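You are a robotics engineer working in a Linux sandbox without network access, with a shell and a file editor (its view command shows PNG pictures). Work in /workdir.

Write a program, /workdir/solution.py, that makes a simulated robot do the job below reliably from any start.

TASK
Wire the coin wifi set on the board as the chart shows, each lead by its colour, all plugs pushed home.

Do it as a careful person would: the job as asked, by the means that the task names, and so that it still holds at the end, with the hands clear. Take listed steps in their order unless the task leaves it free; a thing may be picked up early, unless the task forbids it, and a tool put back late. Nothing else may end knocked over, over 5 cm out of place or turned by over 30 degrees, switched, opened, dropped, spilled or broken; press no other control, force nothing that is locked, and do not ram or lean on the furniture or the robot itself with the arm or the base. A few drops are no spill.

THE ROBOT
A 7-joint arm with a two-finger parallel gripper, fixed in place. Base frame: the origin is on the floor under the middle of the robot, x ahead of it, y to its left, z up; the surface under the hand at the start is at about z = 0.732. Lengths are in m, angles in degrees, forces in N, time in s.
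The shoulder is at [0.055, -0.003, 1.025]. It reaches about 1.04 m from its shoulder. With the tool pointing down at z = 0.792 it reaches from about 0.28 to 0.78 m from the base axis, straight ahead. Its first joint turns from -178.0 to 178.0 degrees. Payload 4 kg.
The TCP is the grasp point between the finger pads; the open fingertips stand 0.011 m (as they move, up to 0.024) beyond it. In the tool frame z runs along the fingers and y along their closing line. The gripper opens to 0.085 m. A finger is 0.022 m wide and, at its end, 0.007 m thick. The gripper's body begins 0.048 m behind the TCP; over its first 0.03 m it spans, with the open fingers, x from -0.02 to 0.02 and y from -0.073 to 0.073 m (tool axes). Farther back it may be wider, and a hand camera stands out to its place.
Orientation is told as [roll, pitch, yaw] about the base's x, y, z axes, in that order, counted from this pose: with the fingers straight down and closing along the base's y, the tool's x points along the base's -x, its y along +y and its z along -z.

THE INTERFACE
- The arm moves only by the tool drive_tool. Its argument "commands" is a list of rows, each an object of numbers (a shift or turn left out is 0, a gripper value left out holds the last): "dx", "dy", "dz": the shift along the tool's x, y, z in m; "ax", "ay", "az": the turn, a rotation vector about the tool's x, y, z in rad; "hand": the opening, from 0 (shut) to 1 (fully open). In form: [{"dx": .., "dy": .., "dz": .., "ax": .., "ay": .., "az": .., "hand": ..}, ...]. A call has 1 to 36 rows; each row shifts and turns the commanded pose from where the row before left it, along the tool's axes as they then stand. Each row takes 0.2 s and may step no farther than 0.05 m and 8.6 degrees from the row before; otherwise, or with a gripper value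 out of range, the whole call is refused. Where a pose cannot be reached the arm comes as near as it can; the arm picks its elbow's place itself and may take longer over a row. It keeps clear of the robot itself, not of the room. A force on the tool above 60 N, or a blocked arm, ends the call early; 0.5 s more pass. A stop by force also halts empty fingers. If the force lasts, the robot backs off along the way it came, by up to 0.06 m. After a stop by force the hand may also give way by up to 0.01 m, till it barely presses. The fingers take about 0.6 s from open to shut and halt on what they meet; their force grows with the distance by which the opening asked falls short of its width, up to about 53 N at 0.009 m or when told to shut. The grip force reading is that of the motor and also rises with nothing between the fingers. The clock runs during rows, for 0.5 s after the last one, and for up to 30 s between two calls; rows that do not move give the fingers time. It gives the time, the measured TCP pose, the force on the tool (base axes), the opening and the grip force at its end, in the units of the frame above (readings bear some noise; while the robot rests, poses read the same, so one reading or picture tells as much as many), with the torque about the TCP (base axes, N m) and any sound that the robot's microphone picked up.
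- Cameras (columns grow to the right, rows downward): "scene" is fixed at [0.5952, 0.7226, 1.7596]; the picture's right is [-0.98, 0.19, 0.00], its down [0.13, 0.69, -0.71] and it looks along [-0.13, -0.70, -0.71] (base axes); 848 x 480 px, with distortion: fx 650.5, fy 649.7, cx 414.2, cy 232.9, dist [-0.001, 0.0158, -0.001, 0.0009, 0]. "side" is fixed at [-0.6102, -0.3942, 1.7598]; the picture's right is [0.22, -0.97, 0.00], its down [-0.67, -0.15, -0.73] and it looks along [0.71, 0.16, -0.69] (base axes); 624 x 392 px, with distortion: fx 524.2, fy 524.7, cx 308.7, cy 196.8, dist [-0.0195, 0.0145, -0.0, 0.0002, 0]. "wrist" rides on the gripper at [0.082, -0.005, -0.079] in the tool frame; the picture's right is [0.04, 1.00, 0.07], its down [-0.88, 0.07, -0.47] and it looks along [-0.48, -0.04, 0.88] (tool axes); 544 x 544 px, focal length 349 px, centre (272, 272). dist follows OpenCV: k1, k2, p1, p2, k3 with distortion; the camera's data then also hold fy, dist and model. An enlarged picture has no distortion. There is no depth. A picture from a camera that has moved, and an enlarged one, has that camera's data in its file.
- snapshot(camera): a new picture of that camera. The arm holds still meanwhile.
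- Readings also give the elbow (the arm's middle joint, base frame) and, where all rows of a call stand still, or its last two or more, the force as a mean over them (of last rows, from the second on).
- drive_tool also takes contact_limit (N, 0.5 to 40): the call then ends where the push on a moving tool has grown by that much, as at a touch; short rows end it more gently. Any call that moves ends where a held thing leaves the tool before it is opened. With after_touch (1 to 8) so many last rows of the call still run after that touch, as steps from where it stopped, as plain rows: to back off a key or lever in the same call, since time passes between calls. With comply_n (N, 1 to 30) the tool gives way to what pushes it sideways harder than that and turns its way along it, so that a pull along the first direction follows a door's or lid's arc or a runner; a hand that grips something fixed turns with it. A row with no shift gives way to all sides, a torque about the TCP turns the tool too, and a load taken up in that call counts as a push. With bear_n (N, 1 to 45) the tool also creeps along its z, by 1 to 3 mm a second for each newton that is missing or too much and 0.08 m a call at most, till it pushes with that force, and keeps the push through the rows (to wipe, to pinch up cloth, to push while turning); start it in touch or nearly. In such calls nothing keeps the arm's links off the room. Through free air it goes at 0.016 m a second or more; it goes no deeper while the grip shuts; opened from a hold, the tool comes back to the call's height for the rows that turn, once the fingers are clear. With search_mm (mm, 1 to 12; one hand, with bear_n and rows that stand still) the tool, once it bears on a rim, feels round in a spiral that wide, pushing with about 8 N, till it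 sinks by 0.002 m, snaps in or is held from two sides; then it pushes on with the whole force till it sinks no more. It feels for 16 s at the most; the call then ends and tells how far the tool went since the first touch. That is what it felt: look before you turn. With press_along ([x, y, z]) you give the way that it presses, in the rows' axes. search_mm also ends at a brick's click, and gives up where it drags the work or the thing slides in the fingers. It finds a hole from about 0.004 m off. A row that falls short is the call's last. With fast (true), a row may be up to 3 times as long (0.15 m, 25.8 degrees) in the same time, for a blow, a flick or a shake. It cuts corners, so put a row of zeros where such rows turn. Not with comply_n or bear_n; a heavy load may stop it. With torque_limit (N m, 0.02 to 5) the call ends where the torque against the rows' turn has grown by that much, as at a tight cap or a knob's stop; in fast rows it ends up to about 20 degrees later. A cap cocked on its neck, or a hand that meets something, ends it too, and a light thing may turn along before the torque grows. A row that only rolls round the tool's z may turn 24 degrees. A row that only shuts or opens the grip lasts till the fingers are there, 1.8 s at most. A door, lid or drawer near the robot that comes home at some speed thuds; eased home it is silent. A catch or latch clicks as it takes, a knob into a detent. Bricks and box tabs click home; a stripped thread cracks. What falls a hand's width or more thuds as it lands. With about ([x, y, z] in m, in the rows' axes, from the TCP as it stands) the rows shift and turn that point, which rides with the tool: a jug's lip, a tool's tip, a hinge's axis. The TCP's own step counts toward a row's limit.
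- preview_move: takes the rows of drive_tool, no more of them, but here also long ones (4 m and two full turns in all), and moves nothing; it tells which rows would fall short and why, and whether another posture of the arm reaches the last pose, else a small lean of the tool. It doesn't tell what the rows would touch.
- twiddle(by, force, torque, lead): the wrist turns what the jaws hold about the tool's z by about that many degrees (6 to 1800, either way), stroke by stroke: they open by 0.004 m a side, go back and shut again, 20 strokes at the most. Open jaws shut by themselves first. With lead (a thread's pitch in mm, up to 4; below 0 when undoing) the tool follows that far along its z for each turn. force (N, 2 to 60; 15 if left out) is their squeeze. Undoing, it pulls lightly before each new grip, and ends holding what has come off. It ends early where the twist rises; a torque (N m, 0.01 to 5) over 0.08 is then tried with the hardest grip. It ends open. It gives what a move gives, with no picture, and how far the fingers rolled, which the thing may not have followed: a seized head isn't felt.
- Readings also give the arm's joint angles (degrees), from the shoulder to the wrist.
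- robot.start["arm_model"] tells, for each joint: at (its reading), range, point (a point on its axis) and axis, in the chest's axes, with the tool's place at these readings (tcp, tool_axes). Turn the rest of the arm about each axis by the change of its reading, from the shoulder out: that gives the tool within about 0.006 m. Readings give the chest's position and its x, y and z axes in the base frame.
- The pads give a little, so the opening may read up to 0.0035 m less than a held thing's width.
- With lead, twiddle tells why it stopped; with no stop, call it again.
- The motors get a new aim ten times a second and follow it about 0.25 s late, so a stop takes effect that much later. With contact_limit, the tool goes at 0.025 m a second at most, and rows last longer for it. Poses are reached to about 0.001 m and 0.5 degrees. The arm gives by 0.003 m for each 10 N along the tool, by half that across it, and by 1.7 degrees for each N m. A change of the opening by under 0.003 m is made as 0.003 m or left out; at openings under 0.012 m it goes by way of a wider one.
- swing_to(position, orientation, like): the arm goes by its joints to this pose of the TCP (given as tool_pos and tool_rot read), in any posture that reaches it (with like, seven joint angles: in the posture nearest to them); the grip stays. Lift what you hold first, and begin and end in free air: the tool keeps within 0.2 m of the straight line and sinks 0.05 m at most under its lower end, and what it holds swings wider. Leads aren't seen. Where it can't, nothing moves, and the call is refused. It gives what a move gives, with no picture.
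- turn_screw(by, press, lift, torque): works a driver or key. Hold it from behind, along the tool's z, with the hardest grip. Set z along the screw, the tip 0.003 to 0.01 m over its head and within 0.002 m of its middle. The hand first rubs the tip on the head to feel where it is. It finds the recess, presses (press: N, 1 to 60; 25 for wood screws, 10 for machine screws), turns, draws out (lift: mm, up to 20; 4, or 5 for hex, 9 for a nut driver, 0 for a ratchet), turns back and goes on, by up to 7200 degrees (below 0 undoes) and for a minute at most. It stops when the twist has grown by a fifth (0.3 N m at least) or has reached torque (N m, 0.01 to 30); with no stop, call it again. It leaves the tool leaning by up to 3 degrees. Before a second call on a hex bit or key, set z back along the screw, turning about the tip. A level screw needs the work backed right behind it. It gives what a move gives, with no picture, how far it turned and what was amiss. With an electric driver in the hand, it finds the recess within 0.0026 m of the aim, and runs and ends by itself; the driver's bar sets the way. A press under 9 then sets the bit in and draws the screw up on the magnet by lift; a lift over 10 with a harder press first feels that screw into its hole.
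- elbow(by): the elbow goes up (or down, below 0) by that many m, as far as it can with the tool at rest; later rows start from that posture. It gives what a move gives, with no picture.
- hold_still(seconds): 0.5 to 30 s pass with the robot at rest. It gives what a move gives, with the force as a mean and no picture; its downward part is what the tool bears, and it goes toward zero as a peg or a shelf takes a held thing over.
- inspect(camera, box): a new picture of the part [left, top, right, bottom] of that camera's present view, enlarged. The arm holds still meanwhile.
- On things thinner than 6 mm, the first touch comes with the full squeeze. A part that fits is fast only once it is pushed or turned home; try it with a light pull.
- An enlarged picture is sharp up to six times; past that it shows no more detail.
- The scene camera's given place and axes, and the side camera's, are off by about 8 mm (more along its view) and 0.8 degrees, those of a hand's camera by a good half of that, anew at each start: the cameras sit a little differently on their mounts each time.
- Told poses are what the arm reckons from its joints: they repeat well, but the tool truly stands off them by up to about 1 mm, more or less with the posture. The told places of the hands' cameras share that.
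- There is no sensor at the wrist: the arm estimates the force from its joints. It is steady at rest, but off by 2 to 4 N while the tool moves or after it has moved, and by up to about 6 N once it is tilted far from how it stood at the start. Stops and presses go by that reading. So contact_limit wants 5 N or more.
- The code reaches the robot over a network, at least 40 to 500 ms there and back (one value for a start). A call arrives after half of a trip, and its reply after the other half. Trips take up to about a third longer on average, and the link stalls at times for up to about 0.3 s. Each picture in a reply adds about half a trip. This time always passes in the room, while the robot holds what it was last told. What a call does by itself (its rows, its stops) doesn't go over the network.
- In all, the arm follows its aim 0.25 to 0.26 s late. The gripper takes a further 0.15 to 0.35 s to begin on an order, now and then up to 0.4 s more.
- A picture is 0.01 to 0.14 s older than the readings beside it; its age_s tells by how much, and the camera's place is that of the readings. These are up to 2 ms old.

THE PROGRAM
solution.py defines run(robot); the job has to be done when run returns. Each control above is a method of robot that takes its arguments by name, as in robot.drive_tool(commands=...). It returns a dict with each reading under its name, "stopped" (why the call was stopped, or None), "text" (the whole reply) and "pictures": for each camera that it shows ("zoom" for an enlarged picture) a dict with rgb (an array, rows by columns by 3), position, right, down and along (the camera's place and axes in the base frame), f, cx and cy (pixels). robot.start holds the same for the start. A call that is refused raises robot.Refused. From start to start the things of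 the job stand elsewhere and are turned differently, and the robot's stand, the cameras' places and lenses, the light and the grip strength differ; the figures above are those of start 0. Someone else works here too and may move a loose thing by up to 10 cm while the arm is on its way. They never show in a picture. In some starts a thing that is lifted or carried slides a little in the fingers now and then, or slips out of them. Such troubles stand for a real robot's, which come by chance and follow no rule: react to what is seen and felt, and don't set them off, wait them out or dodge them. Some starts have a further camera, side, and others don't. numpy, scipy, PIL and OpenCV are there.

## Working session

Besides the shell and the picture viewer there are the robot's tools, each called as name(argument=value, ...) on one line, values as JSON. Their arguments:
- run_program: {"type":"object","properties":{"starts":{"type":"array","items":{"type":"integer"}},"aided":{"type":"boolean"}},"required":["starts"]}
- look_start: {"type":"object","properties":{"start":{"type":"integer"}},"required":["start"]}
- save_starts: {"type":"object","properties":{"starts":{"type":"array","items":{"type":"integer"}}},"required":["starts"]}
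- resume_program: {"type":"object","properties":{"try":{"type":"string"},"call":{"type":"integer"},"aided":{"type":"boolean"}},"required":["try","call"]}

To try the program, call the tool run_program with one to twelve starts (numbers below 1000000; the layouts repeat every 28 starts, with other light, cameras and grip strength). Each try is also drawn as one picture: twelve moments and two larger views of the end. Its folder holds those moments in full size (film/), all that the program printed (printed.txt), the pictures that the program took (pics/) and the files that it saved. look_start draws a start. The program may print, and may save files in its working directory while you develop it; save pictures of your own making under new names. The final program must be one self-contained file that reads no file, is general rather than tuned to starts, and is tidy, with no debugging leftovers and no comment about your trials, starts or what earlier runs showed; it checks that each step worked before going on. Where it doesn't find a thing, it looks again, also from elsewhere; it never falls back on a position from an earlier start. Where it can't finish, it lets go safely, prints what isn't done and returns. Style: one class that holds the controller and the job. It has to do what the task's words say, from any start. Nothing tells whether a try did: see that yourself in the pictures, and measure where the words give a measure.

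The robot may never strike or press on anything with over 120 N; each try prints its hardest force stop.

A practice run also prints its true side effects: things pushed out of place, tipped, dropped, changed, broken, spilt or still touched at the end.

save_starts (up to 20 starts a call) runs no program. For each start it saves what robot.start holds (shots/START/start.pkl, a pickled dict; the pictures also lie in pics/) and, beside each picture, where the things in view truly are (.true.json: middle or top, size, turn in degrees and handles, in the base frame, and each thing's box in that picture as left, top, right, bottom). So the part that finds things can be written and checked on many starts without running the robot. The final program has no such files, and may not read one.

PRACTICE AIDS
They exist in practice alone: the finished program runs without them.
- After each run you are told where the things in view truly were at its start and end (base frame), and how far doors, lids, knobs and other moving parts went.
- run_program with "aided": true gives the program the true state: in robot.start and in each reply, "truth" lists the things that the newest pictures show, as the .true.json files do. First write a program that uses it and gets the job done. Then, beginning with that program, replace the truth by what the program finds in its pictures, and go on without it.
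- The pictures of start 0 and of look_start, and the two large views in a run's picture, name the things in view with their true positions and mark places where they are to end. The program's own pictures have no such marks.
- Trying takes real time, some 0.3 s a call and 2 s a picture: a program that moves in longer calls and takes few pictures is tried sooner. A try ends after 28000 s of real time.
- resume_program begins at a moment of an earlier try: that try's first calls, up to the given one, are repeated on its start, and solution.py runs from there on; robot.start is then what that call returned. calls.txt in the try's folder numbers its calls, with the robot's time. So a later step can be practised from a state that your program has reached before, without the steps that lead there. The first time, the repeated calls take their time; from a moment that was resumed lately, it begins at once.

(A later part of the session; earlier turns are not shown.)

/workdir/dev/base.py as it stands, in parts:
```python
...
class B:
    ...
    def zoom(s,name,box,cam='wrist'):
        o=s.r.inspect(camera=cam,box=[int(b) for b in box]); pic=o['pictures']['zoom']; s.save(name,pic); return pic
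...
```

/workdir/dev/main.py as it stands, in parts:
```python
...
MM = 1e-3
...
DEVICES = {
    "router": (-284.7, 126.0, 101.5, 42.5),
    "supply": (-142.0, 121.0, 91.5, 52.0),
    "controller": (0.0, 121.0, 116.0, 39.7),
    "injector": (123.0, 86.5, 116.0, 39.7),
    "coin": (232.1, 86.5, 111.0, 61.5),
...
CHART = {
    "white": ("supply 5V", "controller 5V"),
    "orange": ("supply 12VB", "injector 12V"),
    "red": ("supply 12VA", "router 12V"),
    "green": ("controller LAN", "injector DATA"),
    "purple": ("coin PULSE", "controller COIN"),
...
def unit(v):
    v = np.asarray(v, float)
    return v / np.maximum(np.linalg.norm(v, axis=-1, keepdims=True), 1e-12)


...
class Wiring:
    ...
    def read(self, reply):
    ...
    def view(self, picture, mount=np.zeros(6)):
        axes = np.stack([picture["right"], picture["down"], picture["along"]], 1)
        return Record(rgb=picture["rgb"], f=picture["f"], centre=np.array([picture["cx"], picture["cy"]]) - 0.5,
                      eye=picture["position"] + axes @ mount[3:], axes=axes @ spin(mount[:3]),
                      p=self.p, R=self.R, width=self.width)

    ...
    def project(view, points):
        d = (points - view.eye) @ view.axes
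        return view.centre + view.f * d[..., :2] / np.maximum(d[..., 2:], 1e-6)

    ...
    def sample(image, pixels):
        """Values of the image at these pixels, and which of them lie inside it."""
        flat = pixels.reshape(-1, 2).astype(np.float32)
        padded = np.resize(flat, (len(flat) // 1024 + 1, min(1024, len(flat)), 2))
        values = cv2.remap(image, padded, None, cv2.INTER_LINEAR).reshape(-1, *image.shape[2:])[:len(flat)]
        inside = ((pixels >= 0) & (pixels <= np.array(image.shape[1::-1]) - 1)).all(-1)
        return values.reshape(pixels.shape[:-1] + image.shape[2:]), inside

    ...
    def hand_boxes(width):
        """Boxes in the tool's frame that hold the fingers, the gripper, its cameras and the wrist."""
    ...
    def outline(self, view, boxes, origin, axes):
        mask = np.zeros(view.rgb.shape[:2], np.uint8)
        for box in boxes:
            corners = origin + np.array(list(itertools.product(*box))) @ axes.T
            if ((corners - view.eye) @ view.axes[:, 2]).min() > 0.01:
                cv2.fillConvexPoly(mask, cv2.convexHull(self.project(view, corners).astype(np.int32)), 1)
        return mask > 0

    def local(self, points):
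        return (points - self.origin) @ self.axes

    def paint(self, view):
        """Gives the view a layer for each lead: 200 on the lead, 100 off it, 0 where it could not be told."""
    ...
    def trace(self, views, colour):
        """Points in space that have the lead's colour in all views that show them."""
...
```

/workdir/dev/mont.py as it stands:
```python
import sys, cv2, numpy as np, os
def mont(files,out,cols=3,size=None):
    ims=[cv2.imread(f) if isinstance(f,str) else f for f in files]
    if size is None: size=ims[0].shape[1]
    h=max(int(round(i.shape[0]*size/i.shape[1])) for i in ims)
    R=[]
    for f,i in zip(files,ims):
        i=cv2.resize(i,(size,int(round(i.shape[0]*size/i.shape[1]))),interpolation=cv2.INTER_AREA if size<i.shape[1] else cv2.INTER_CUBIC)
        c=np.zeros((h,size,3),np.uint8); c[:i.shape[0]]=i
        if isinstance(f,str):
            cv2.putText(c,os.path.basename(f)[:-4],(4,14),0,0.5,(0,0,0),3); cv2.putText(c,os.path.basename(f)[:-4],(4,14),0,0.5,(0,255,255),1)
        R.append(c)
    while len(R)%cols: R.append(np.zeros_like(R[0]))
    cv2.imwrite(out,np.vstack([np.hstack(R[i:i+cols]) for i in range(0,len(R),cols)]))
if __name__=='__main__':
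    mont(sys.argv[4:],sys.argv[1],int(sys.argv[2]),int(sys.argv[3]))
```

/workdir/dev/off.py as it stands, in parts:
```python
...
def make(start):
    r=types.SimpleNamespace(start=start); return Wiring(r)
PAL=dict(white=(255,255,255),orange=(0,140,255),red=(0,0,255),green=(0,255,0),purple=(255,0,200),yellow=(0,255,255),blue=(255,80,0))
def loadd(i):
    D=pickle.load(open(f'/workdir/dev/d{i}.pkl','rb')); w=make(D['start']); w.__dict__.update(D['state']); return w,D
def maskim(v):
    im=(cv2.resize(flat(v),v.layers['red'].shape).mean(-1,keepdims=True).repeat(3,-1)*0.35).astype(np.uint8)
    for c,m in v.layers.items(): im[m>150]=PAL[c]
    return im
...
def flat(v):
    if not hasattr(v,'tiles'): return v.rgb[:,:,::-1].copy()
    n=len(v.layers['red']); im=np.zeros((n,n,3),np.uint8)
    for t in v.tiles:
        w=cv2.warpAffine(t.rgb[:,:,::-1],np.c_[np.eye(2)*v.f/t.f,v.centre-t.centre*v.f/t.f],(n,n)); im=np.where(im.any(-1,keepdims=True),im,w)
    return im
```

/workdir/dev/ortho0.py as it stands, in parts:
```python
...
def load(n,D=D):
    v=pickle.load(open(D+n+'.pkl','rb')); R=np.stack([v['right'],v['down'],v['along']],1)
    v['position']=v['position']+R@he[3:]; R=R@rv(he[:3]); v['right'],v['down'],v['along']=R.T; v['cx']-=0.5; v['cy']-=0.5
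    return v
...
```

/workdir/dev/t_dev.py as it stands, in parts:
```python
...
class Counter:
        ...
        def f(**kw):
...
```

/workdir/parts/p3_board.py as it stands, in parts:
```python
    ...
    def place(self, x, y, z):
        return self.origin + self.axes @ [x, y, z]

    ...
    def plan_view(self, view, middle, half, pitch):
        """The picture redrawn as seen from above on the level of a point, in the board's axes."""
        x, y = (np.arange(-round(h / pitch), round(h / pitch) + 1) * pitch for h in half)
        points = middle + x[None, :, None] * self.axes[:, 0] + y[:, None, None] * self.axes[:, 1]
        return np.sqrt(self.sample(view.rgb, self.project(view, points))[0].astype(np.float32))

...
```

View /workdir/pics/a.png

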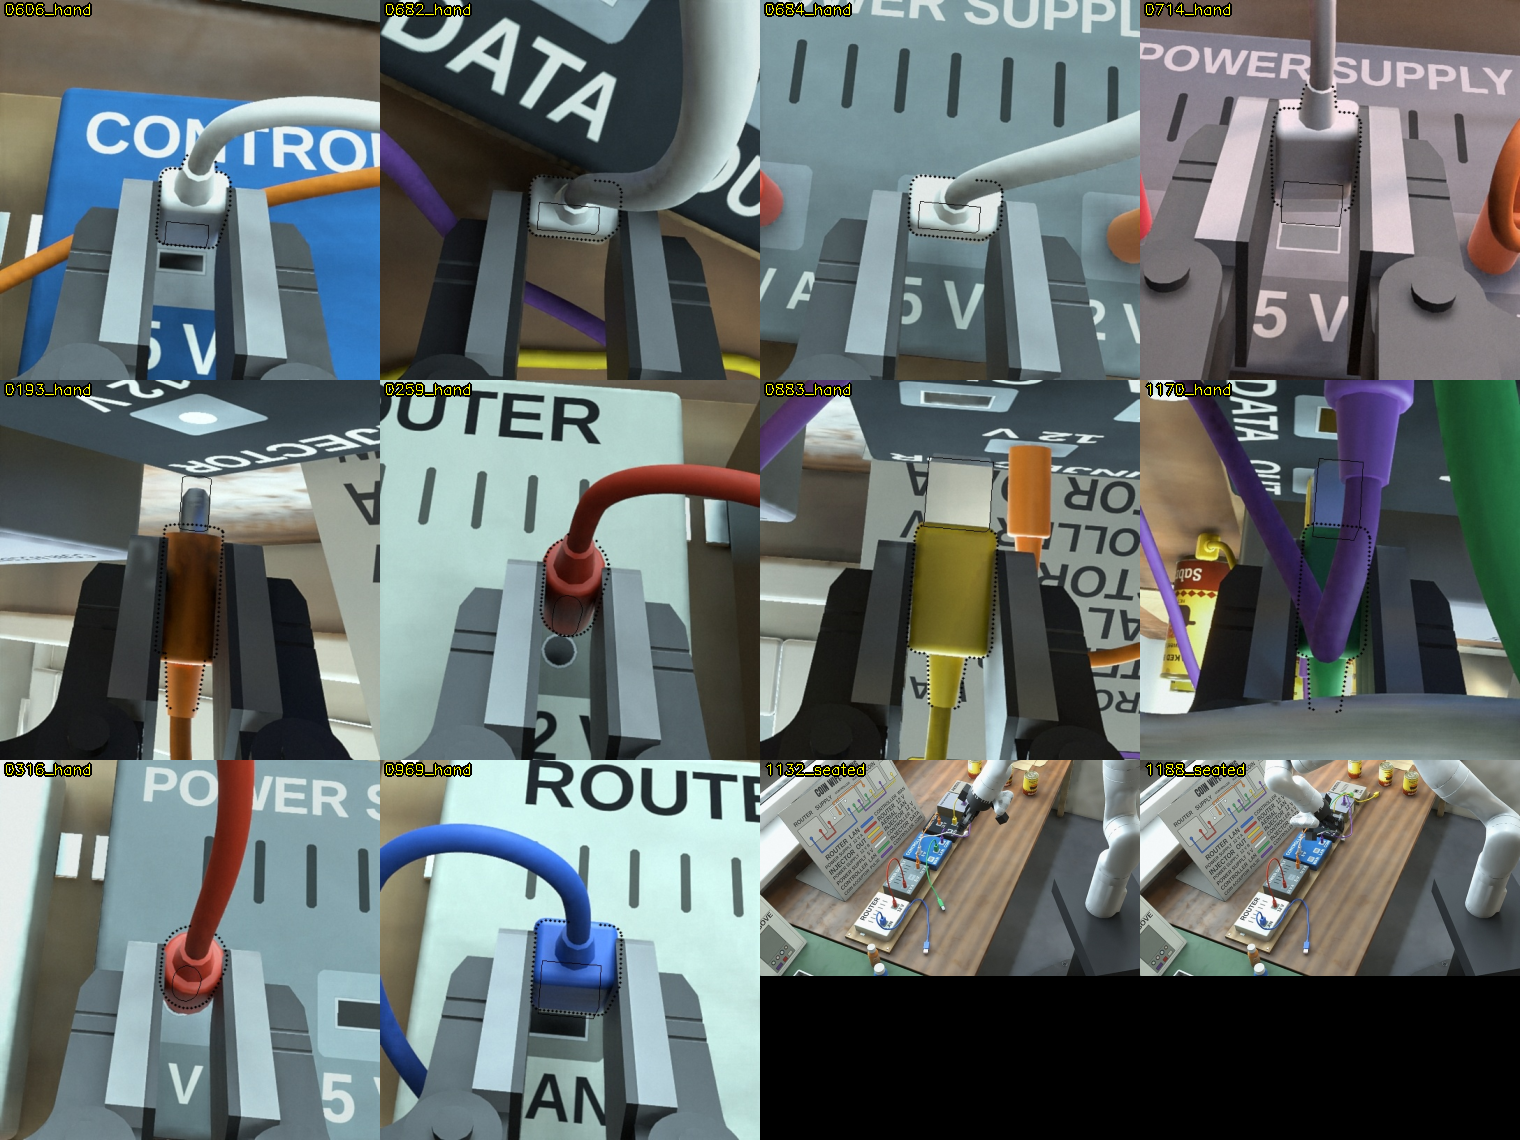

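```bash
cd /workdir && ls runs/008_start2 | grep -v "jpg\|pkz"; ls runs/008_start2/pics | sed -n '150,156p'; cat dev/e4.py | cut -c1-220; cut -c1-170 runs/006_start0/printed.txt | grep -v "^[0-9]* \[" | tail -42
```

```text
calls.txt
film
film.png
log.txt
pics
printed.txt
solution.py
1085_zoom.png
1086_zoom.json
1086_zoom.png
1089_zoom.json
1089_zoom.png
108_zoom.json
108_zoom.png
M=np.stack([U,N,Z])
def tol(s,name,tip,sock,th,col,tests):
    R=frame(-Z,-N,th); p=sock-R@tip
    s.go(p+Z*0.04,R,step=0.025,ang=6); s.pr('carry')
    for (du,dn,rot) in tests:
        Rr=rv(np.radians(M.T@np.array(rot,float)))@R; p=sock-Rr@tip+(U*du+N*dn)/1000
        s.go(p+Z*0.003,Rr); s.fine(p+Z*0.003,Rr); f0=np.array(s.o['wrist_force']); e0=(M@(s.p+s.R@tip-sock)*1000).round(1)
        s.go(s.p-Z*0.012,s.R,step=0.002)
        print(name,(du,dn,rot),e0,'->',(M@(s.p+s.R@tip-sock)*1000).round(1),(M@(s.o['wrist_force']-f0)).round(1))
        s.go(s.p+Z*0.02,s.R,step=0.004)
    t=min((t for t in s.o['truth'] if t['name']==col+' plug'),key=lambda t:np.linalg.norm(t['centre']-sock)); print(t,s.p+s.R@tip)
def flip(s,name,tip,sock,th,col,tl):
    R=frame(-Z,-N,th); p=sock-R@tip+N*0.0006
    s.go(p+Z*0.003,R); s.fine(p+Z*0.003,R); s.go(s.p-Z*0.035,R,step=0.002,contact_limit=22); s.pr('in'); print((M@(s.p+s.R@tip-sock)*1000).round(1)); s.still(); s.pr('in2')
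    s.still(hand=0.32)
    def tr(): print(min((t for t in s.o['truth'] if t['name']==col+' plug'),key=lambda t:np.linalg.norm(t['centre']-sock)))
    tr()
    R=frame(-Z,-N,18); p=sock+Z*0.002-R@[-0.011,0,0.023]; s.go(p+Z*0.002,R); s.fine(p+Z*0.002,R); s.still(hand=0); s.pr('regrasp')
    tip=s.R.T@(sock-Z*tl-s.p)
    for i in range(6):
        s.take(s.r.drive_tool(commands=s.rows(s.p+Z*0.004,s.R))); print('pull',(M@(s.p+s.R@tip-sock)*1000).round(1),s.o['wrist_force'])
    s.go(s.p+Z*0.04,s.R)
    sg=1 if s.o['joint angles'][6]<0 else -1
    for k in (90,180):
        Rr=Rz(sg*k)@R; s.go(sock-Rr@tip+Z*0.04,Rr); s.pr('turn')
    p=sock-Rr@tip; s.go(p+Z*0.003,Rr); s.fine(p+Z*0.003,Rr); s.go(s.p-Z*0.035,s.R,step=0.002,contact_limit=25); s.pr('flipped'); print((M@(s.p+s.R@tip-sock)*1000).round(1))
    s.still(hand=0.32); s.go(s.p+Z*0.15,s.R); tr(); s.shots(name,sock,100)
def run(robot):
    s=E(robot); z=(0,0,0)
    T=[(0,0.7,z),(0,2,z),(0,3,z),(0,4,z),(0,-1,z),(0,-2,z),(1.5,0.7,z),(2.5,0.7,z),(3.5,0.7,z),(0,0.7,(6,0,0)),(0,0.7,(-12,0,0)),(0,0.7,(0,0,8)),(0,0.7,(0,0,16))]
    tip=s.pick('a',[0.330,-0.278],24,0.044,0.006,55); tol(s,'rj',tip,SOCK['out'],55,'yellow',T); flip(s,'rj',tip,SOCK['out'],55,'yellow',0.012)
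    t=[t for t in robot.snapshot(camera='scene')['truth'] if t['name']=='white plug'][0]
    tip=s.pick('b',t['centre'],t['yaw'],0.040,0.0045,55); tol(s,'usba',tip,SOCK['s5'],55,'white',T); flip(s,'usba',tip,SOCK['s5'],55,'white',0.0085)
    t=[t for t in robot.snapshot(camera='scene')['truth'] if t['name']=='orange plug'][1]
    tip=s.pick('c',t['centre'],t['yaw'],0.041,0.0055,55); tol(s,'barrel',tip,SOCK['r12'],55,'orange',T[:-2])
    s.go(s.p+Z*0.15,s.R)
    for k,(y,pt) in enumerate([(-10,0),(80,0)]):
        s.go([0.42,-0.05,1.05],Rz(180+y)@R0)
        for c in ['scene','side']:
            x,y=proj(robot.start['pictures'][c],s.p-0.09*s.R[:,2]); s.zoom(f'g{k}'+c,[x-130,y-80,x+130,y+80],c)
turn 357.0 [1.8, 72.1, 77.9, 50.2, -64.5, 110.2, -164.7] 0.0157 [-1.5, -1.6, 0.3] None {}
stopped stopped in row 14: the force on the tool changed by as much as was asked; the commanded pose now lies on the row's line, as far along as the tool got
flipped 366.5 [3.4, 75.7, 77.2, 53.9, -65.6, 105.4, -163.2] 0.0157 [-1.1, -0.7, 2.1] stopped in row 14: the force on the tool changed by as much as was asked; the command
[ 0.1 -0.5 -8.9]
{'name': 'white plug', 'centre': [0.6, -0.173, 0.795], 'size': [0.016, 0.009, 0.04], 'yaw': -122.0, 'tilt': 2, 'foot_top_z': [0.775, 0.816]}
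swing 385.7 [8.7, 24.1, 25.5, 130.9, 56.2, 28.8, 54.6] 0.0273 [-1.8, -0.4, -0.8] None {}
stopped stopped in row 1: the force on the tool changed by as much as was asked; the commanded pose now lies on the row's line, as far along as the tool got
touch 394.5 [27.6, 59.1, 56.0, 134.7, 68.9, -11.3, 29.2] 0.0273 [-0.8, 0.1, 1.1] stopped in row 1: the force on the tool changed by as much as was asked; the commanded po
dz [0.13377145 0.50724276 0.4597382 ]
up 395.5 [26.4, 57.7, 54.6, 134.4, 70.0, -9.9, 28.3] 0.0273 [-1.7, -0.5, -0.9] None {}
dz [0.03377145 0.10724276 1.3597382 ]
shut 397.3 [26.4, 57.6, 54.6, 134.4, 70.1, -9.8, 28.3] 0.0108 [-1.5, -0.3, -0.9] None {}
lift 399.4 [11.8, 31.7, 30.4, 132.5, 62.7, 21.0, 44.9] 0.0108 [-1.5, 0.1, -0.7] None {}
carry 405.4 [37.9, 49.5, 39.1, 122.5, -29.2, -25.8, -21.9] 0.0108 [-1.7, -1.1, 0.2] None {}
barrel (0, 0.7, (0, 0, 0)) [0.1 0.8 3.2] -> [-0.6  1.5 -1.3] [ 1.  -3.2 14.3]
barrel (0, 2, (0, 0, 0)) [-0.2  2.8  2.6] -> [-0.1  2.8 -0.3] [ 1.3 -4.8 14.7]
barrel (0, 3, (0, 0, 0)) [0.3 2.4 3.2] -> [ 0.   2.8 -0.5] [ 3.1 -7.1 14.7]
barrel (0, 4, (0, 0, 0)) [0.4 3.4 3.4] -> [ 0.   3.3 -0.3] [ 0.7 -4.6 15.5]
barrel (0, -1, (0, 0, 0)) [ 0.4 -0.9  3.4] -> [-0.3  0.4 -2.6] [ 0.7 -0.   9.1]
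barrel (0, -2, (0, 0, 0)) [ 0.2 -2.3  3.4] -> [-0.4  0.3 -3.2] [ 0.4 -1.2 10.5]
barrel (1.5, 0.7, (0, 0, 0)) [1.3 0.4 3.2] -> [ 0.9  0.8 -1.4] [ 0.5 -4.8 14.4]
barrel (2.5, 0.7, (0, 0, 0)) [1.7 0.9 2.9] -> [ 1.9  1.2 -0.6] [ 1.9 -5.2 15.4]
barrel (3.5, 0.7, (0, 0, 0)) [3.2 1.3 2.9] -> [ 2.7  1.3 -0.2] [ 2.1 -5.8 14.5]
barrel (0, 0.7, (6, 0, 0)) [0.3 0.4 2.9] -> [-0.3  1.4 -2. ] [ 0.7 -1.9 11.9]
barrel (0, 0.7, (-12, 0, 0)) [0.4 1.1 2.8] -> [-0.3  1.7 -1.2] [ 2.6 -5.1 15.9]
{'name': 'orange plug', 'centre': [0.66, -0.083, 0.805], 'size': [0.011, 0.011, 0.041], 'yaw': 59.0, 'tilt': 14, 'foot_top_z': [0.783, 0.826]} [ 0.65808047 -0.08101452  0
Traceback (most recent call last):
  File "solution.py", line 158, in run
    x,y=proj(robot.start['pictures'][c],s.p-0.09*s.R[:,2]); s.zoom(f'g{k}'+c,[x-130,y-80,x+130,y+80],c)
                                                            ~~~~~~^^^^^^^^^^^^^^^^^^^^^^^^^^^^^^^^^^^^^
  File "solution.py", line 44, in zoom
    o=s.r.inspect(camera=cam,box=[int(b) for b in box]); pic=o['pictures']['zoom']; s.save(name,pic); return pic
Refused: -8 is not a number from 0 to 392
```

```bash
cd /workdir && cat >> dev/off.py <<'E'
import zlib
_st=pickle.load(open('/workdir/shots/0/start.pkl','rb'))
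def ld(f):
    st,a=pickle.loads(zlib.decompress(open(f if f[0]=='/' else '/workdir/runs/'+f,'rb').read())); w=make(_st); w.__dict__.update(st); w.debug=lambda *a:None; return w,a
def files(run,tag): return sorted(glob.glob(f'/workdir/runs/{run}/*_{tag}.pkz'))
def cloud(w,p,L,r=0.05,n=300):
    ims=[]
    a=unit(p.axis*[1,1,0]); A=np.stack([a,np.cross(Z,a),Z],1)
    for k in (1,2):
        im=np.full((n if k==1 else n//2,n,3),60,np.uint8); c0=np.array([n/2,len(im)/2+(k-1)*40])
        for c,P in L.items():
            q=(P-p.middle)@A; q=q[(abs(q)<r).all(1)]
            for x in (c0+q[:,[0,k]]*[1,-1]*n/2/r).astype(int): cv2.circle(im,tuple(x.tolist()),1,PAL[c],-1)
        for part in w.shapes[p.kind]:
            q=(w.scale*part@p.axes.T)@A; cv2.polylines(im,[cv2.convexHull((c0+q[:,[0,k]]*[1,-1]*n/2/r).astype(np.int32))],True,(0,0,0),1)
        ims.append(im)
    return np.vstack(ims)
E
cat > dev/o_cl.py <<'E'
from off import *
ims=[]
for n in ('0086','0383','0537','0567'):
    w,(p,so,L,o)=ld(f'008_start0/{n}_plan.pkz'); w,(V,p,_)=ld(f'008_start0/{n}_measure.pkz')
    ims+=[np.vstack([cv2.resize(flat(V[0]),(300,300)),cv2.resize(maskim(V[0]),(300,300)),cloud(w,p,L)])]
mont(ims,'../pics/a.png',4,300)
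E
cd dev; python3 o_cl.py
```

```text
(no output)
```

View /workdir/pics/a.png

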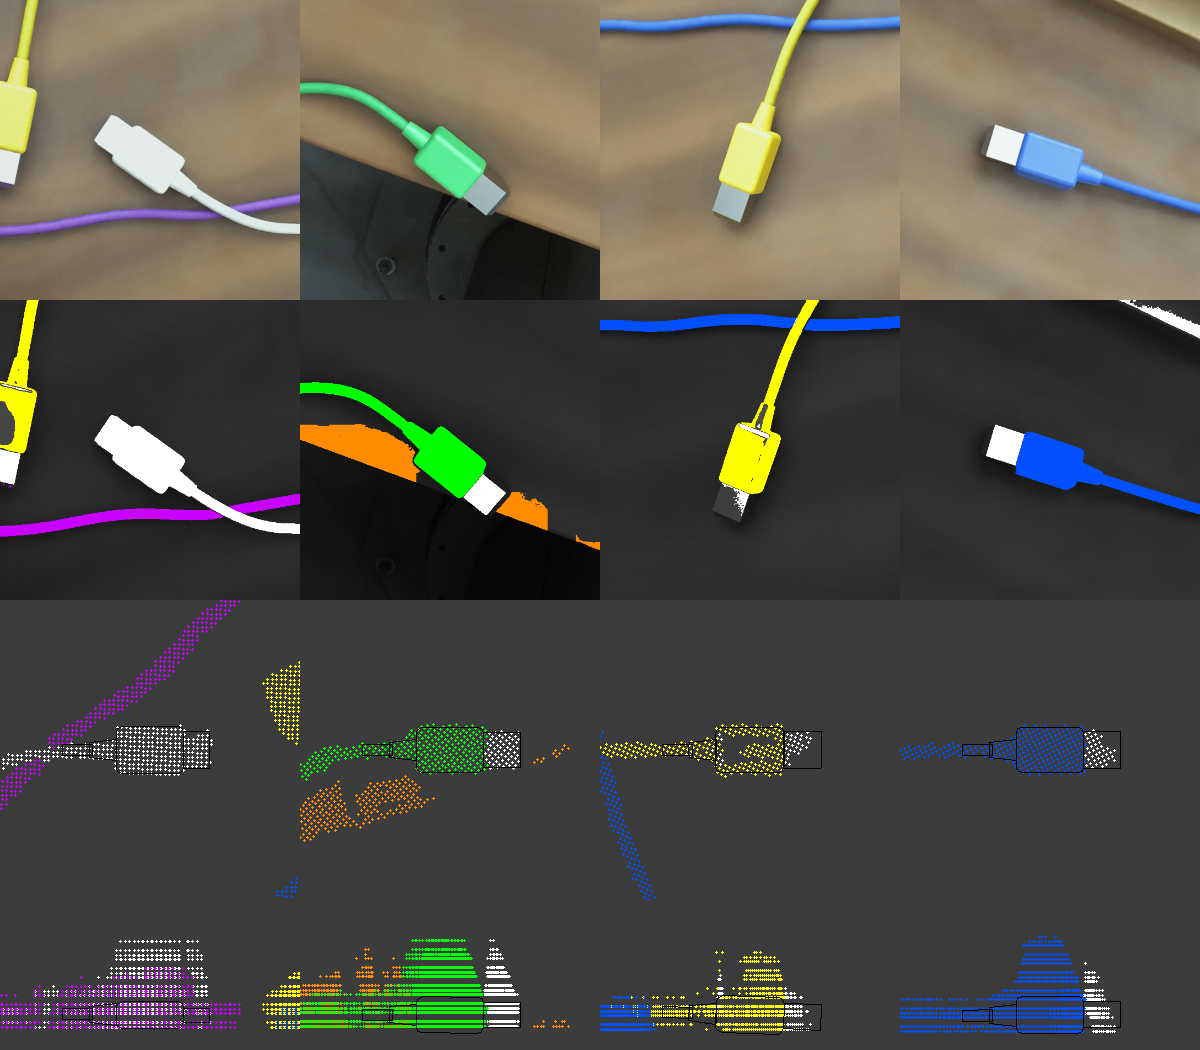

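```bash
cd /workdir && cat runs/008_start0/pics/010_zoom.json | tr -d '\n ' | cut -c1-400; echo; ls runs/008_start0/pics | sort -n | head -64 | grep png | tr '\n' ' '; cat >> dev/off.py <<'E'
import json
def pic(w,run,n):
    f=glob.glob(f'/workdir/runs/{run}/pics/{n:03d}_*.png')[0]; j=json.load(open(f[:-3]+'json')); j={k:np.array(v) if isinstance(v,list) else v for k,v in j.items()}
    j['rgb']=cv2.imread(f)[:,:,::-1].copy(); return w.view(j,w.mount)
E
```

```text
{"position":[0.693,-0.0066,1.0632],"right":[-0.6213,-0.7052,0.3416],"down":[-0.7454,0.6663,0.0197],"along":[-0.2416,-0.2425,-0.9396],"f":895.5,"cx":485.0,"cy":400.3,"age_s":0.082}

000_scene.png 000_side.png 000_wrist.png 005_wrist.png 009_wrist.png 010_zoom.png 011_zoom.png 014_wrist.png 015_zoom.png 017_zoom.png 020_wrist.png 021_zoom.png 022_zoom.png 027_wrist.png 028_zoom.png 029_zoom.png 033_wrist.png 034_zoom.png 035_zoom.png 038_wrist.png 040_zoom.png 041_zoom.png 044_wrist.png 045_zoom.png 046_zoom.png 050_wrist.png 051_zoom.png 052_zoom.png 056_wrist.png 057_zoom.png 058_zoom.png 062_zoom.png 
```

```bash
cd /workdir && head -12 runs/008_start0/calls.txt | cut -c1-120; cat > dev/o_hov.py <<'E'
from off import *
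for run in ('008_start0','008_start2'):
    w,_=ld(files(run,'state')[0])
    zs=sorted(int(os.path.basename(f).split('_')[0]) for f in glob.glob(f'/workdir/runs/{run}/pics/*zoom.png'))[:18]
    names=list(DEVICES); close={n:[] for n in names}
    for i,n in enumerate(zs): close[names[i//6*2+i%2]].append(pic(w,run,n))
    ims=[]
    for f in files(run,'hand')[1::2]:
        w,(v,p,h)=ld(f); so=min(w.sockets,key=lambda s:np.linalg.norm(w.sockets[s]-p.middle)); m=w.sockets[so]
        # finger offset
        ys=np.arange(-25,25.01,0.05)*MM; zs_=np.arange(-8,18,1.)*MM
        P=np.stack(np.broadcast_arrays(0.011,ys[None],zs_[:,None]),-1)
        prof=np.median(w.sample(v.rgb,w.project(v,v.p+P@v.R.T))[0].astype(float).mean(-1),0); g=np.gradient(cv2.GaussianBlur(prof[None],(0,0),3)[0])
        half=v.width/2
        def e(c,s): k=abs(ys-c)<2*MM; return ys[k][np.argmax(s*g[k])]*1000
        ed=[e(-half-5.5*MM,1),e(-half,-1),e(half,1),e(half+5.5*MM,-1)]
        T=np.mean([w.plan_view(u,m,(0.03,0.03),0.25*MM) for u in close[so.split()[0]]],0).mean(-1); I=w.plan_view(v,m,(0.034,0.034),0.25*MM).mean(-1)
        vv=Record(**vars(v)); vv.rgb=(~w.outline(v,w.hand_boxes(v.width)[:9]+[-2*MM,2*MM],v.p,v.R)).astype(np.uint8); M=w.plan_view(vv,m,(0.034,0.034),0.25*MM)
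        gm=lambda a:np.minimum(np.hypot(*np.gradient(cv2.GaussianBlur(a,(0,0),1.5))),0.4)
        a,b=gm(I),gm(T); a=(a-cv2.blur(a,(21,21)))*M; b=b-cv2.blur(b,(21,21))
        r=cv2.matchTemplate(a,b,cv2.TM_CCOEFF_NORMED); _,pk,_,wh=cv2.minMaxLoc(r)
        print(os.path.basename(f)[:4],so,'B' if v.R[2,0]>0 else 'A','edges',np.round(ed,1),f'mid {np.mean(ed):.2f} w {v.width*1000:.1f}','sock',(np.array(wh)-16)*0.25,f'{pk:.2f}',w.joints[2])
E
cd dev; python3 o_hov.py
```

```text
1 1.3 s drive_tool
2 2.8 s preview_move
3 8.0 s drive_tool
4 8.3 s snapshot
5 9.9 s preview_move
6 13.2 s drive_tool
7 13.5 s snapshot
8 14.0 s inspect
9 14.4 s inspect
10 14.8 s preview_move
11 17.6 s drive_tool
12 17.9 s snapshot
0137 supply 12VB B edges [-11.7  -6.7   5.7  10.7] mid -0.54 w 10.8 sock [-1.  0.] 0.18 65.1
0193 injector 12V A edges [-11.3  -6.3   6.2  11.3] mid -0.04 w 10.8 sock [2.25 1.5 ] 0.67 -15.3
0259 router 12V B edges [-11.8  -6.8   5.6  10.6] mid -0.60 w 10.5 sock [-0.25 -0.25] 0.26 21.4
0316 supply 12VA B edges [-11.3  -6.3   6.1  11.2] mid -0.11 w 10.8 sock [-0.25 -0.5 ] 0.32 54.5
0432 coin PULSE A edges [-10.7  -5.6   5.8  10.8] mid 0.05 w 9.7 sock [-0.5  2. ] 0.59 -38.2
0489 controller COIN B edges [-11.   -6.    5.5  10.6] mid -0.25 w 9.7 sock [ 0.75 -1.  ] 0.16 -71.9
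0606 controller 5V B edges [-12.4  -7.3   6.7  11.7] mid -0.35 w 12.4 sock [ 0.25 -0.5 ] 0.46 -15.4
0684 supply 5V B edges [-14.2  -9.2   8.5  13.5] mid -0.37 w 15.9 sock [-0.25 -0.25] 0.47 18.2
0883 injector OUT A edges [-13.6  -8.6   8.1  13.1] mid -0.27 w 14.9 sock [0.75 0.25] 0.44 -79.9
0969 router LAN B edges [-13.8  -8.8   7.8  12.8] mid -0.54 w 14.9 sock [ 0.5  -0.25] 0.36 -33.0
1117 controller LAN A edges [-13.5  -8.5   8.2  13.2] mid -0.17 w 14.9 sock [0.5  1.25] 0.70 -25.4
1170 injector DATA A edges [-12.3  -7.3   6.5  11.5] mid -0.42 w 12.4 sock [ 1.75 -0.25] 0.43 7.9
1278 controller WAN B edges [-13.5  -8.5   8.1  13.2] mid -0.20 w 14.9 sock [ 0.25 -0.75] 0.49 -83.7
0131 supply 12VB B edges [-11.1  -6.1   5.8  10.8] mid -0.17 w 10.0 sock [-0.5   0.25] 0.27 -57.2
0186 injector 12V B edges [-11.3  -6.3   5.6  10.6] mid -0.36 w 10.0 sock [-1.    0.25] 0.41 -22.6
0239 router 12V A edges [-11.3  -6.2   5.6  10.6] mid -0.35 w 10.5 sock [-1.   -0.25] 0.25 -13.9
0297 supply 12VA B edges [-11.3  -6.2   5.6  10.7] mid -0.34 w 10.0 sock [-0.5  0. ] 0.28 57.1
0411 coin PULSE A edges [-11.   -6.    5.1  10.2] mid -0.44 w 9.2 sock [ 0.25 -0.75] 0.14 -8.2
0482 controller COIN A edges [-10.6  -5.5   5.4  10.5] mid -0.07 w 9.2 sock [-1.5   0.75] 0.06 -38.7
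0579 router LAN B edges [-12.9  -7.8   8.   13. ] mid 0.05 w 14.0 sock [-0.5   0.25] 0.30 50.6
0659 controller 5V B edges [-12.   -6.9   6.5  11.6] mid -0.24 w 11.5 sock [-0.75  0.25] 0.48 9.8
0714 supply 5V B edges [-13.5  -8.4   8.4  13.5] mid -0.02 w 15.2 sock [-1.  0.] 0.34 -30.8
0881 controller LAN B edges [-13.1  -8.    7.8  12.9] mid -0.12 w 14.0 sock [-1.  0.] 0.24 3.4
0937 injector DATA B edges [-12.9  -7.9   7.9  13. ] mid 0.00 w 14.0 sock [-1.   0.5] 0.34 -51.4
0998 aerial LAN B edges [-13.2  -8.1   7.8  12.9] mid -0.20 w 14.0 sock [-0.75  0.25] 0.36 -46.3
1057 injector OUT B edges [-13.4  -8.3   7.6  12.6] mid -0.40 w 14.5 sock [-1.  0.] 0.28 -24.4
1203 supply 5V B edges [-13.6  -8.6   8.1  13.2] mid -0.25 w 15.2 sock [-0.75  0.25] 0.42 42.9
```

```bash
cd /workdir && cat > dev/o_obs.py <<'E'
from off import *
ims=[]
def one(w,V,L,ends):
    for v in ends:
        im=flat(v)
        for c,P in L.items():
            q=w.local(P); P=P[(abs(q[:,0])>0.39)&(q[:,2]>0.045)]
            for x in w.project(v,P).astype(int): cv2.circle(im,tuple(x.tolist()),0,(255,0,255),-1)
        for X_ in (-.47,-.4,.4,.47):
            a,b=w.project(v,np.array([w.place(X_,-.3,0),w.place(X_,0.08,0)])).astype(int).tolist(); cv2.line(im,a,b,(255,255,0),1)
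        ims.append(im[:int(len(im)*.72)])
for run in ('008_start0','008_start2'):
    w,(V,L,P)=ld(files(run,'survey')[0]); one(w,V,L,(V[0],V[-1]))
for i in (1,12,15,20):
    w,D=loadd(i); V=[w.paint(v) for v in D['sur']]; one(w,V,{c:w.trace(V,c) for c in CHART},(V[0],V[-1]))
mont(ims,'../pics/a.png',4,400)
E
cd dev; python3 o_obs.py
```

```text
(no output)
```

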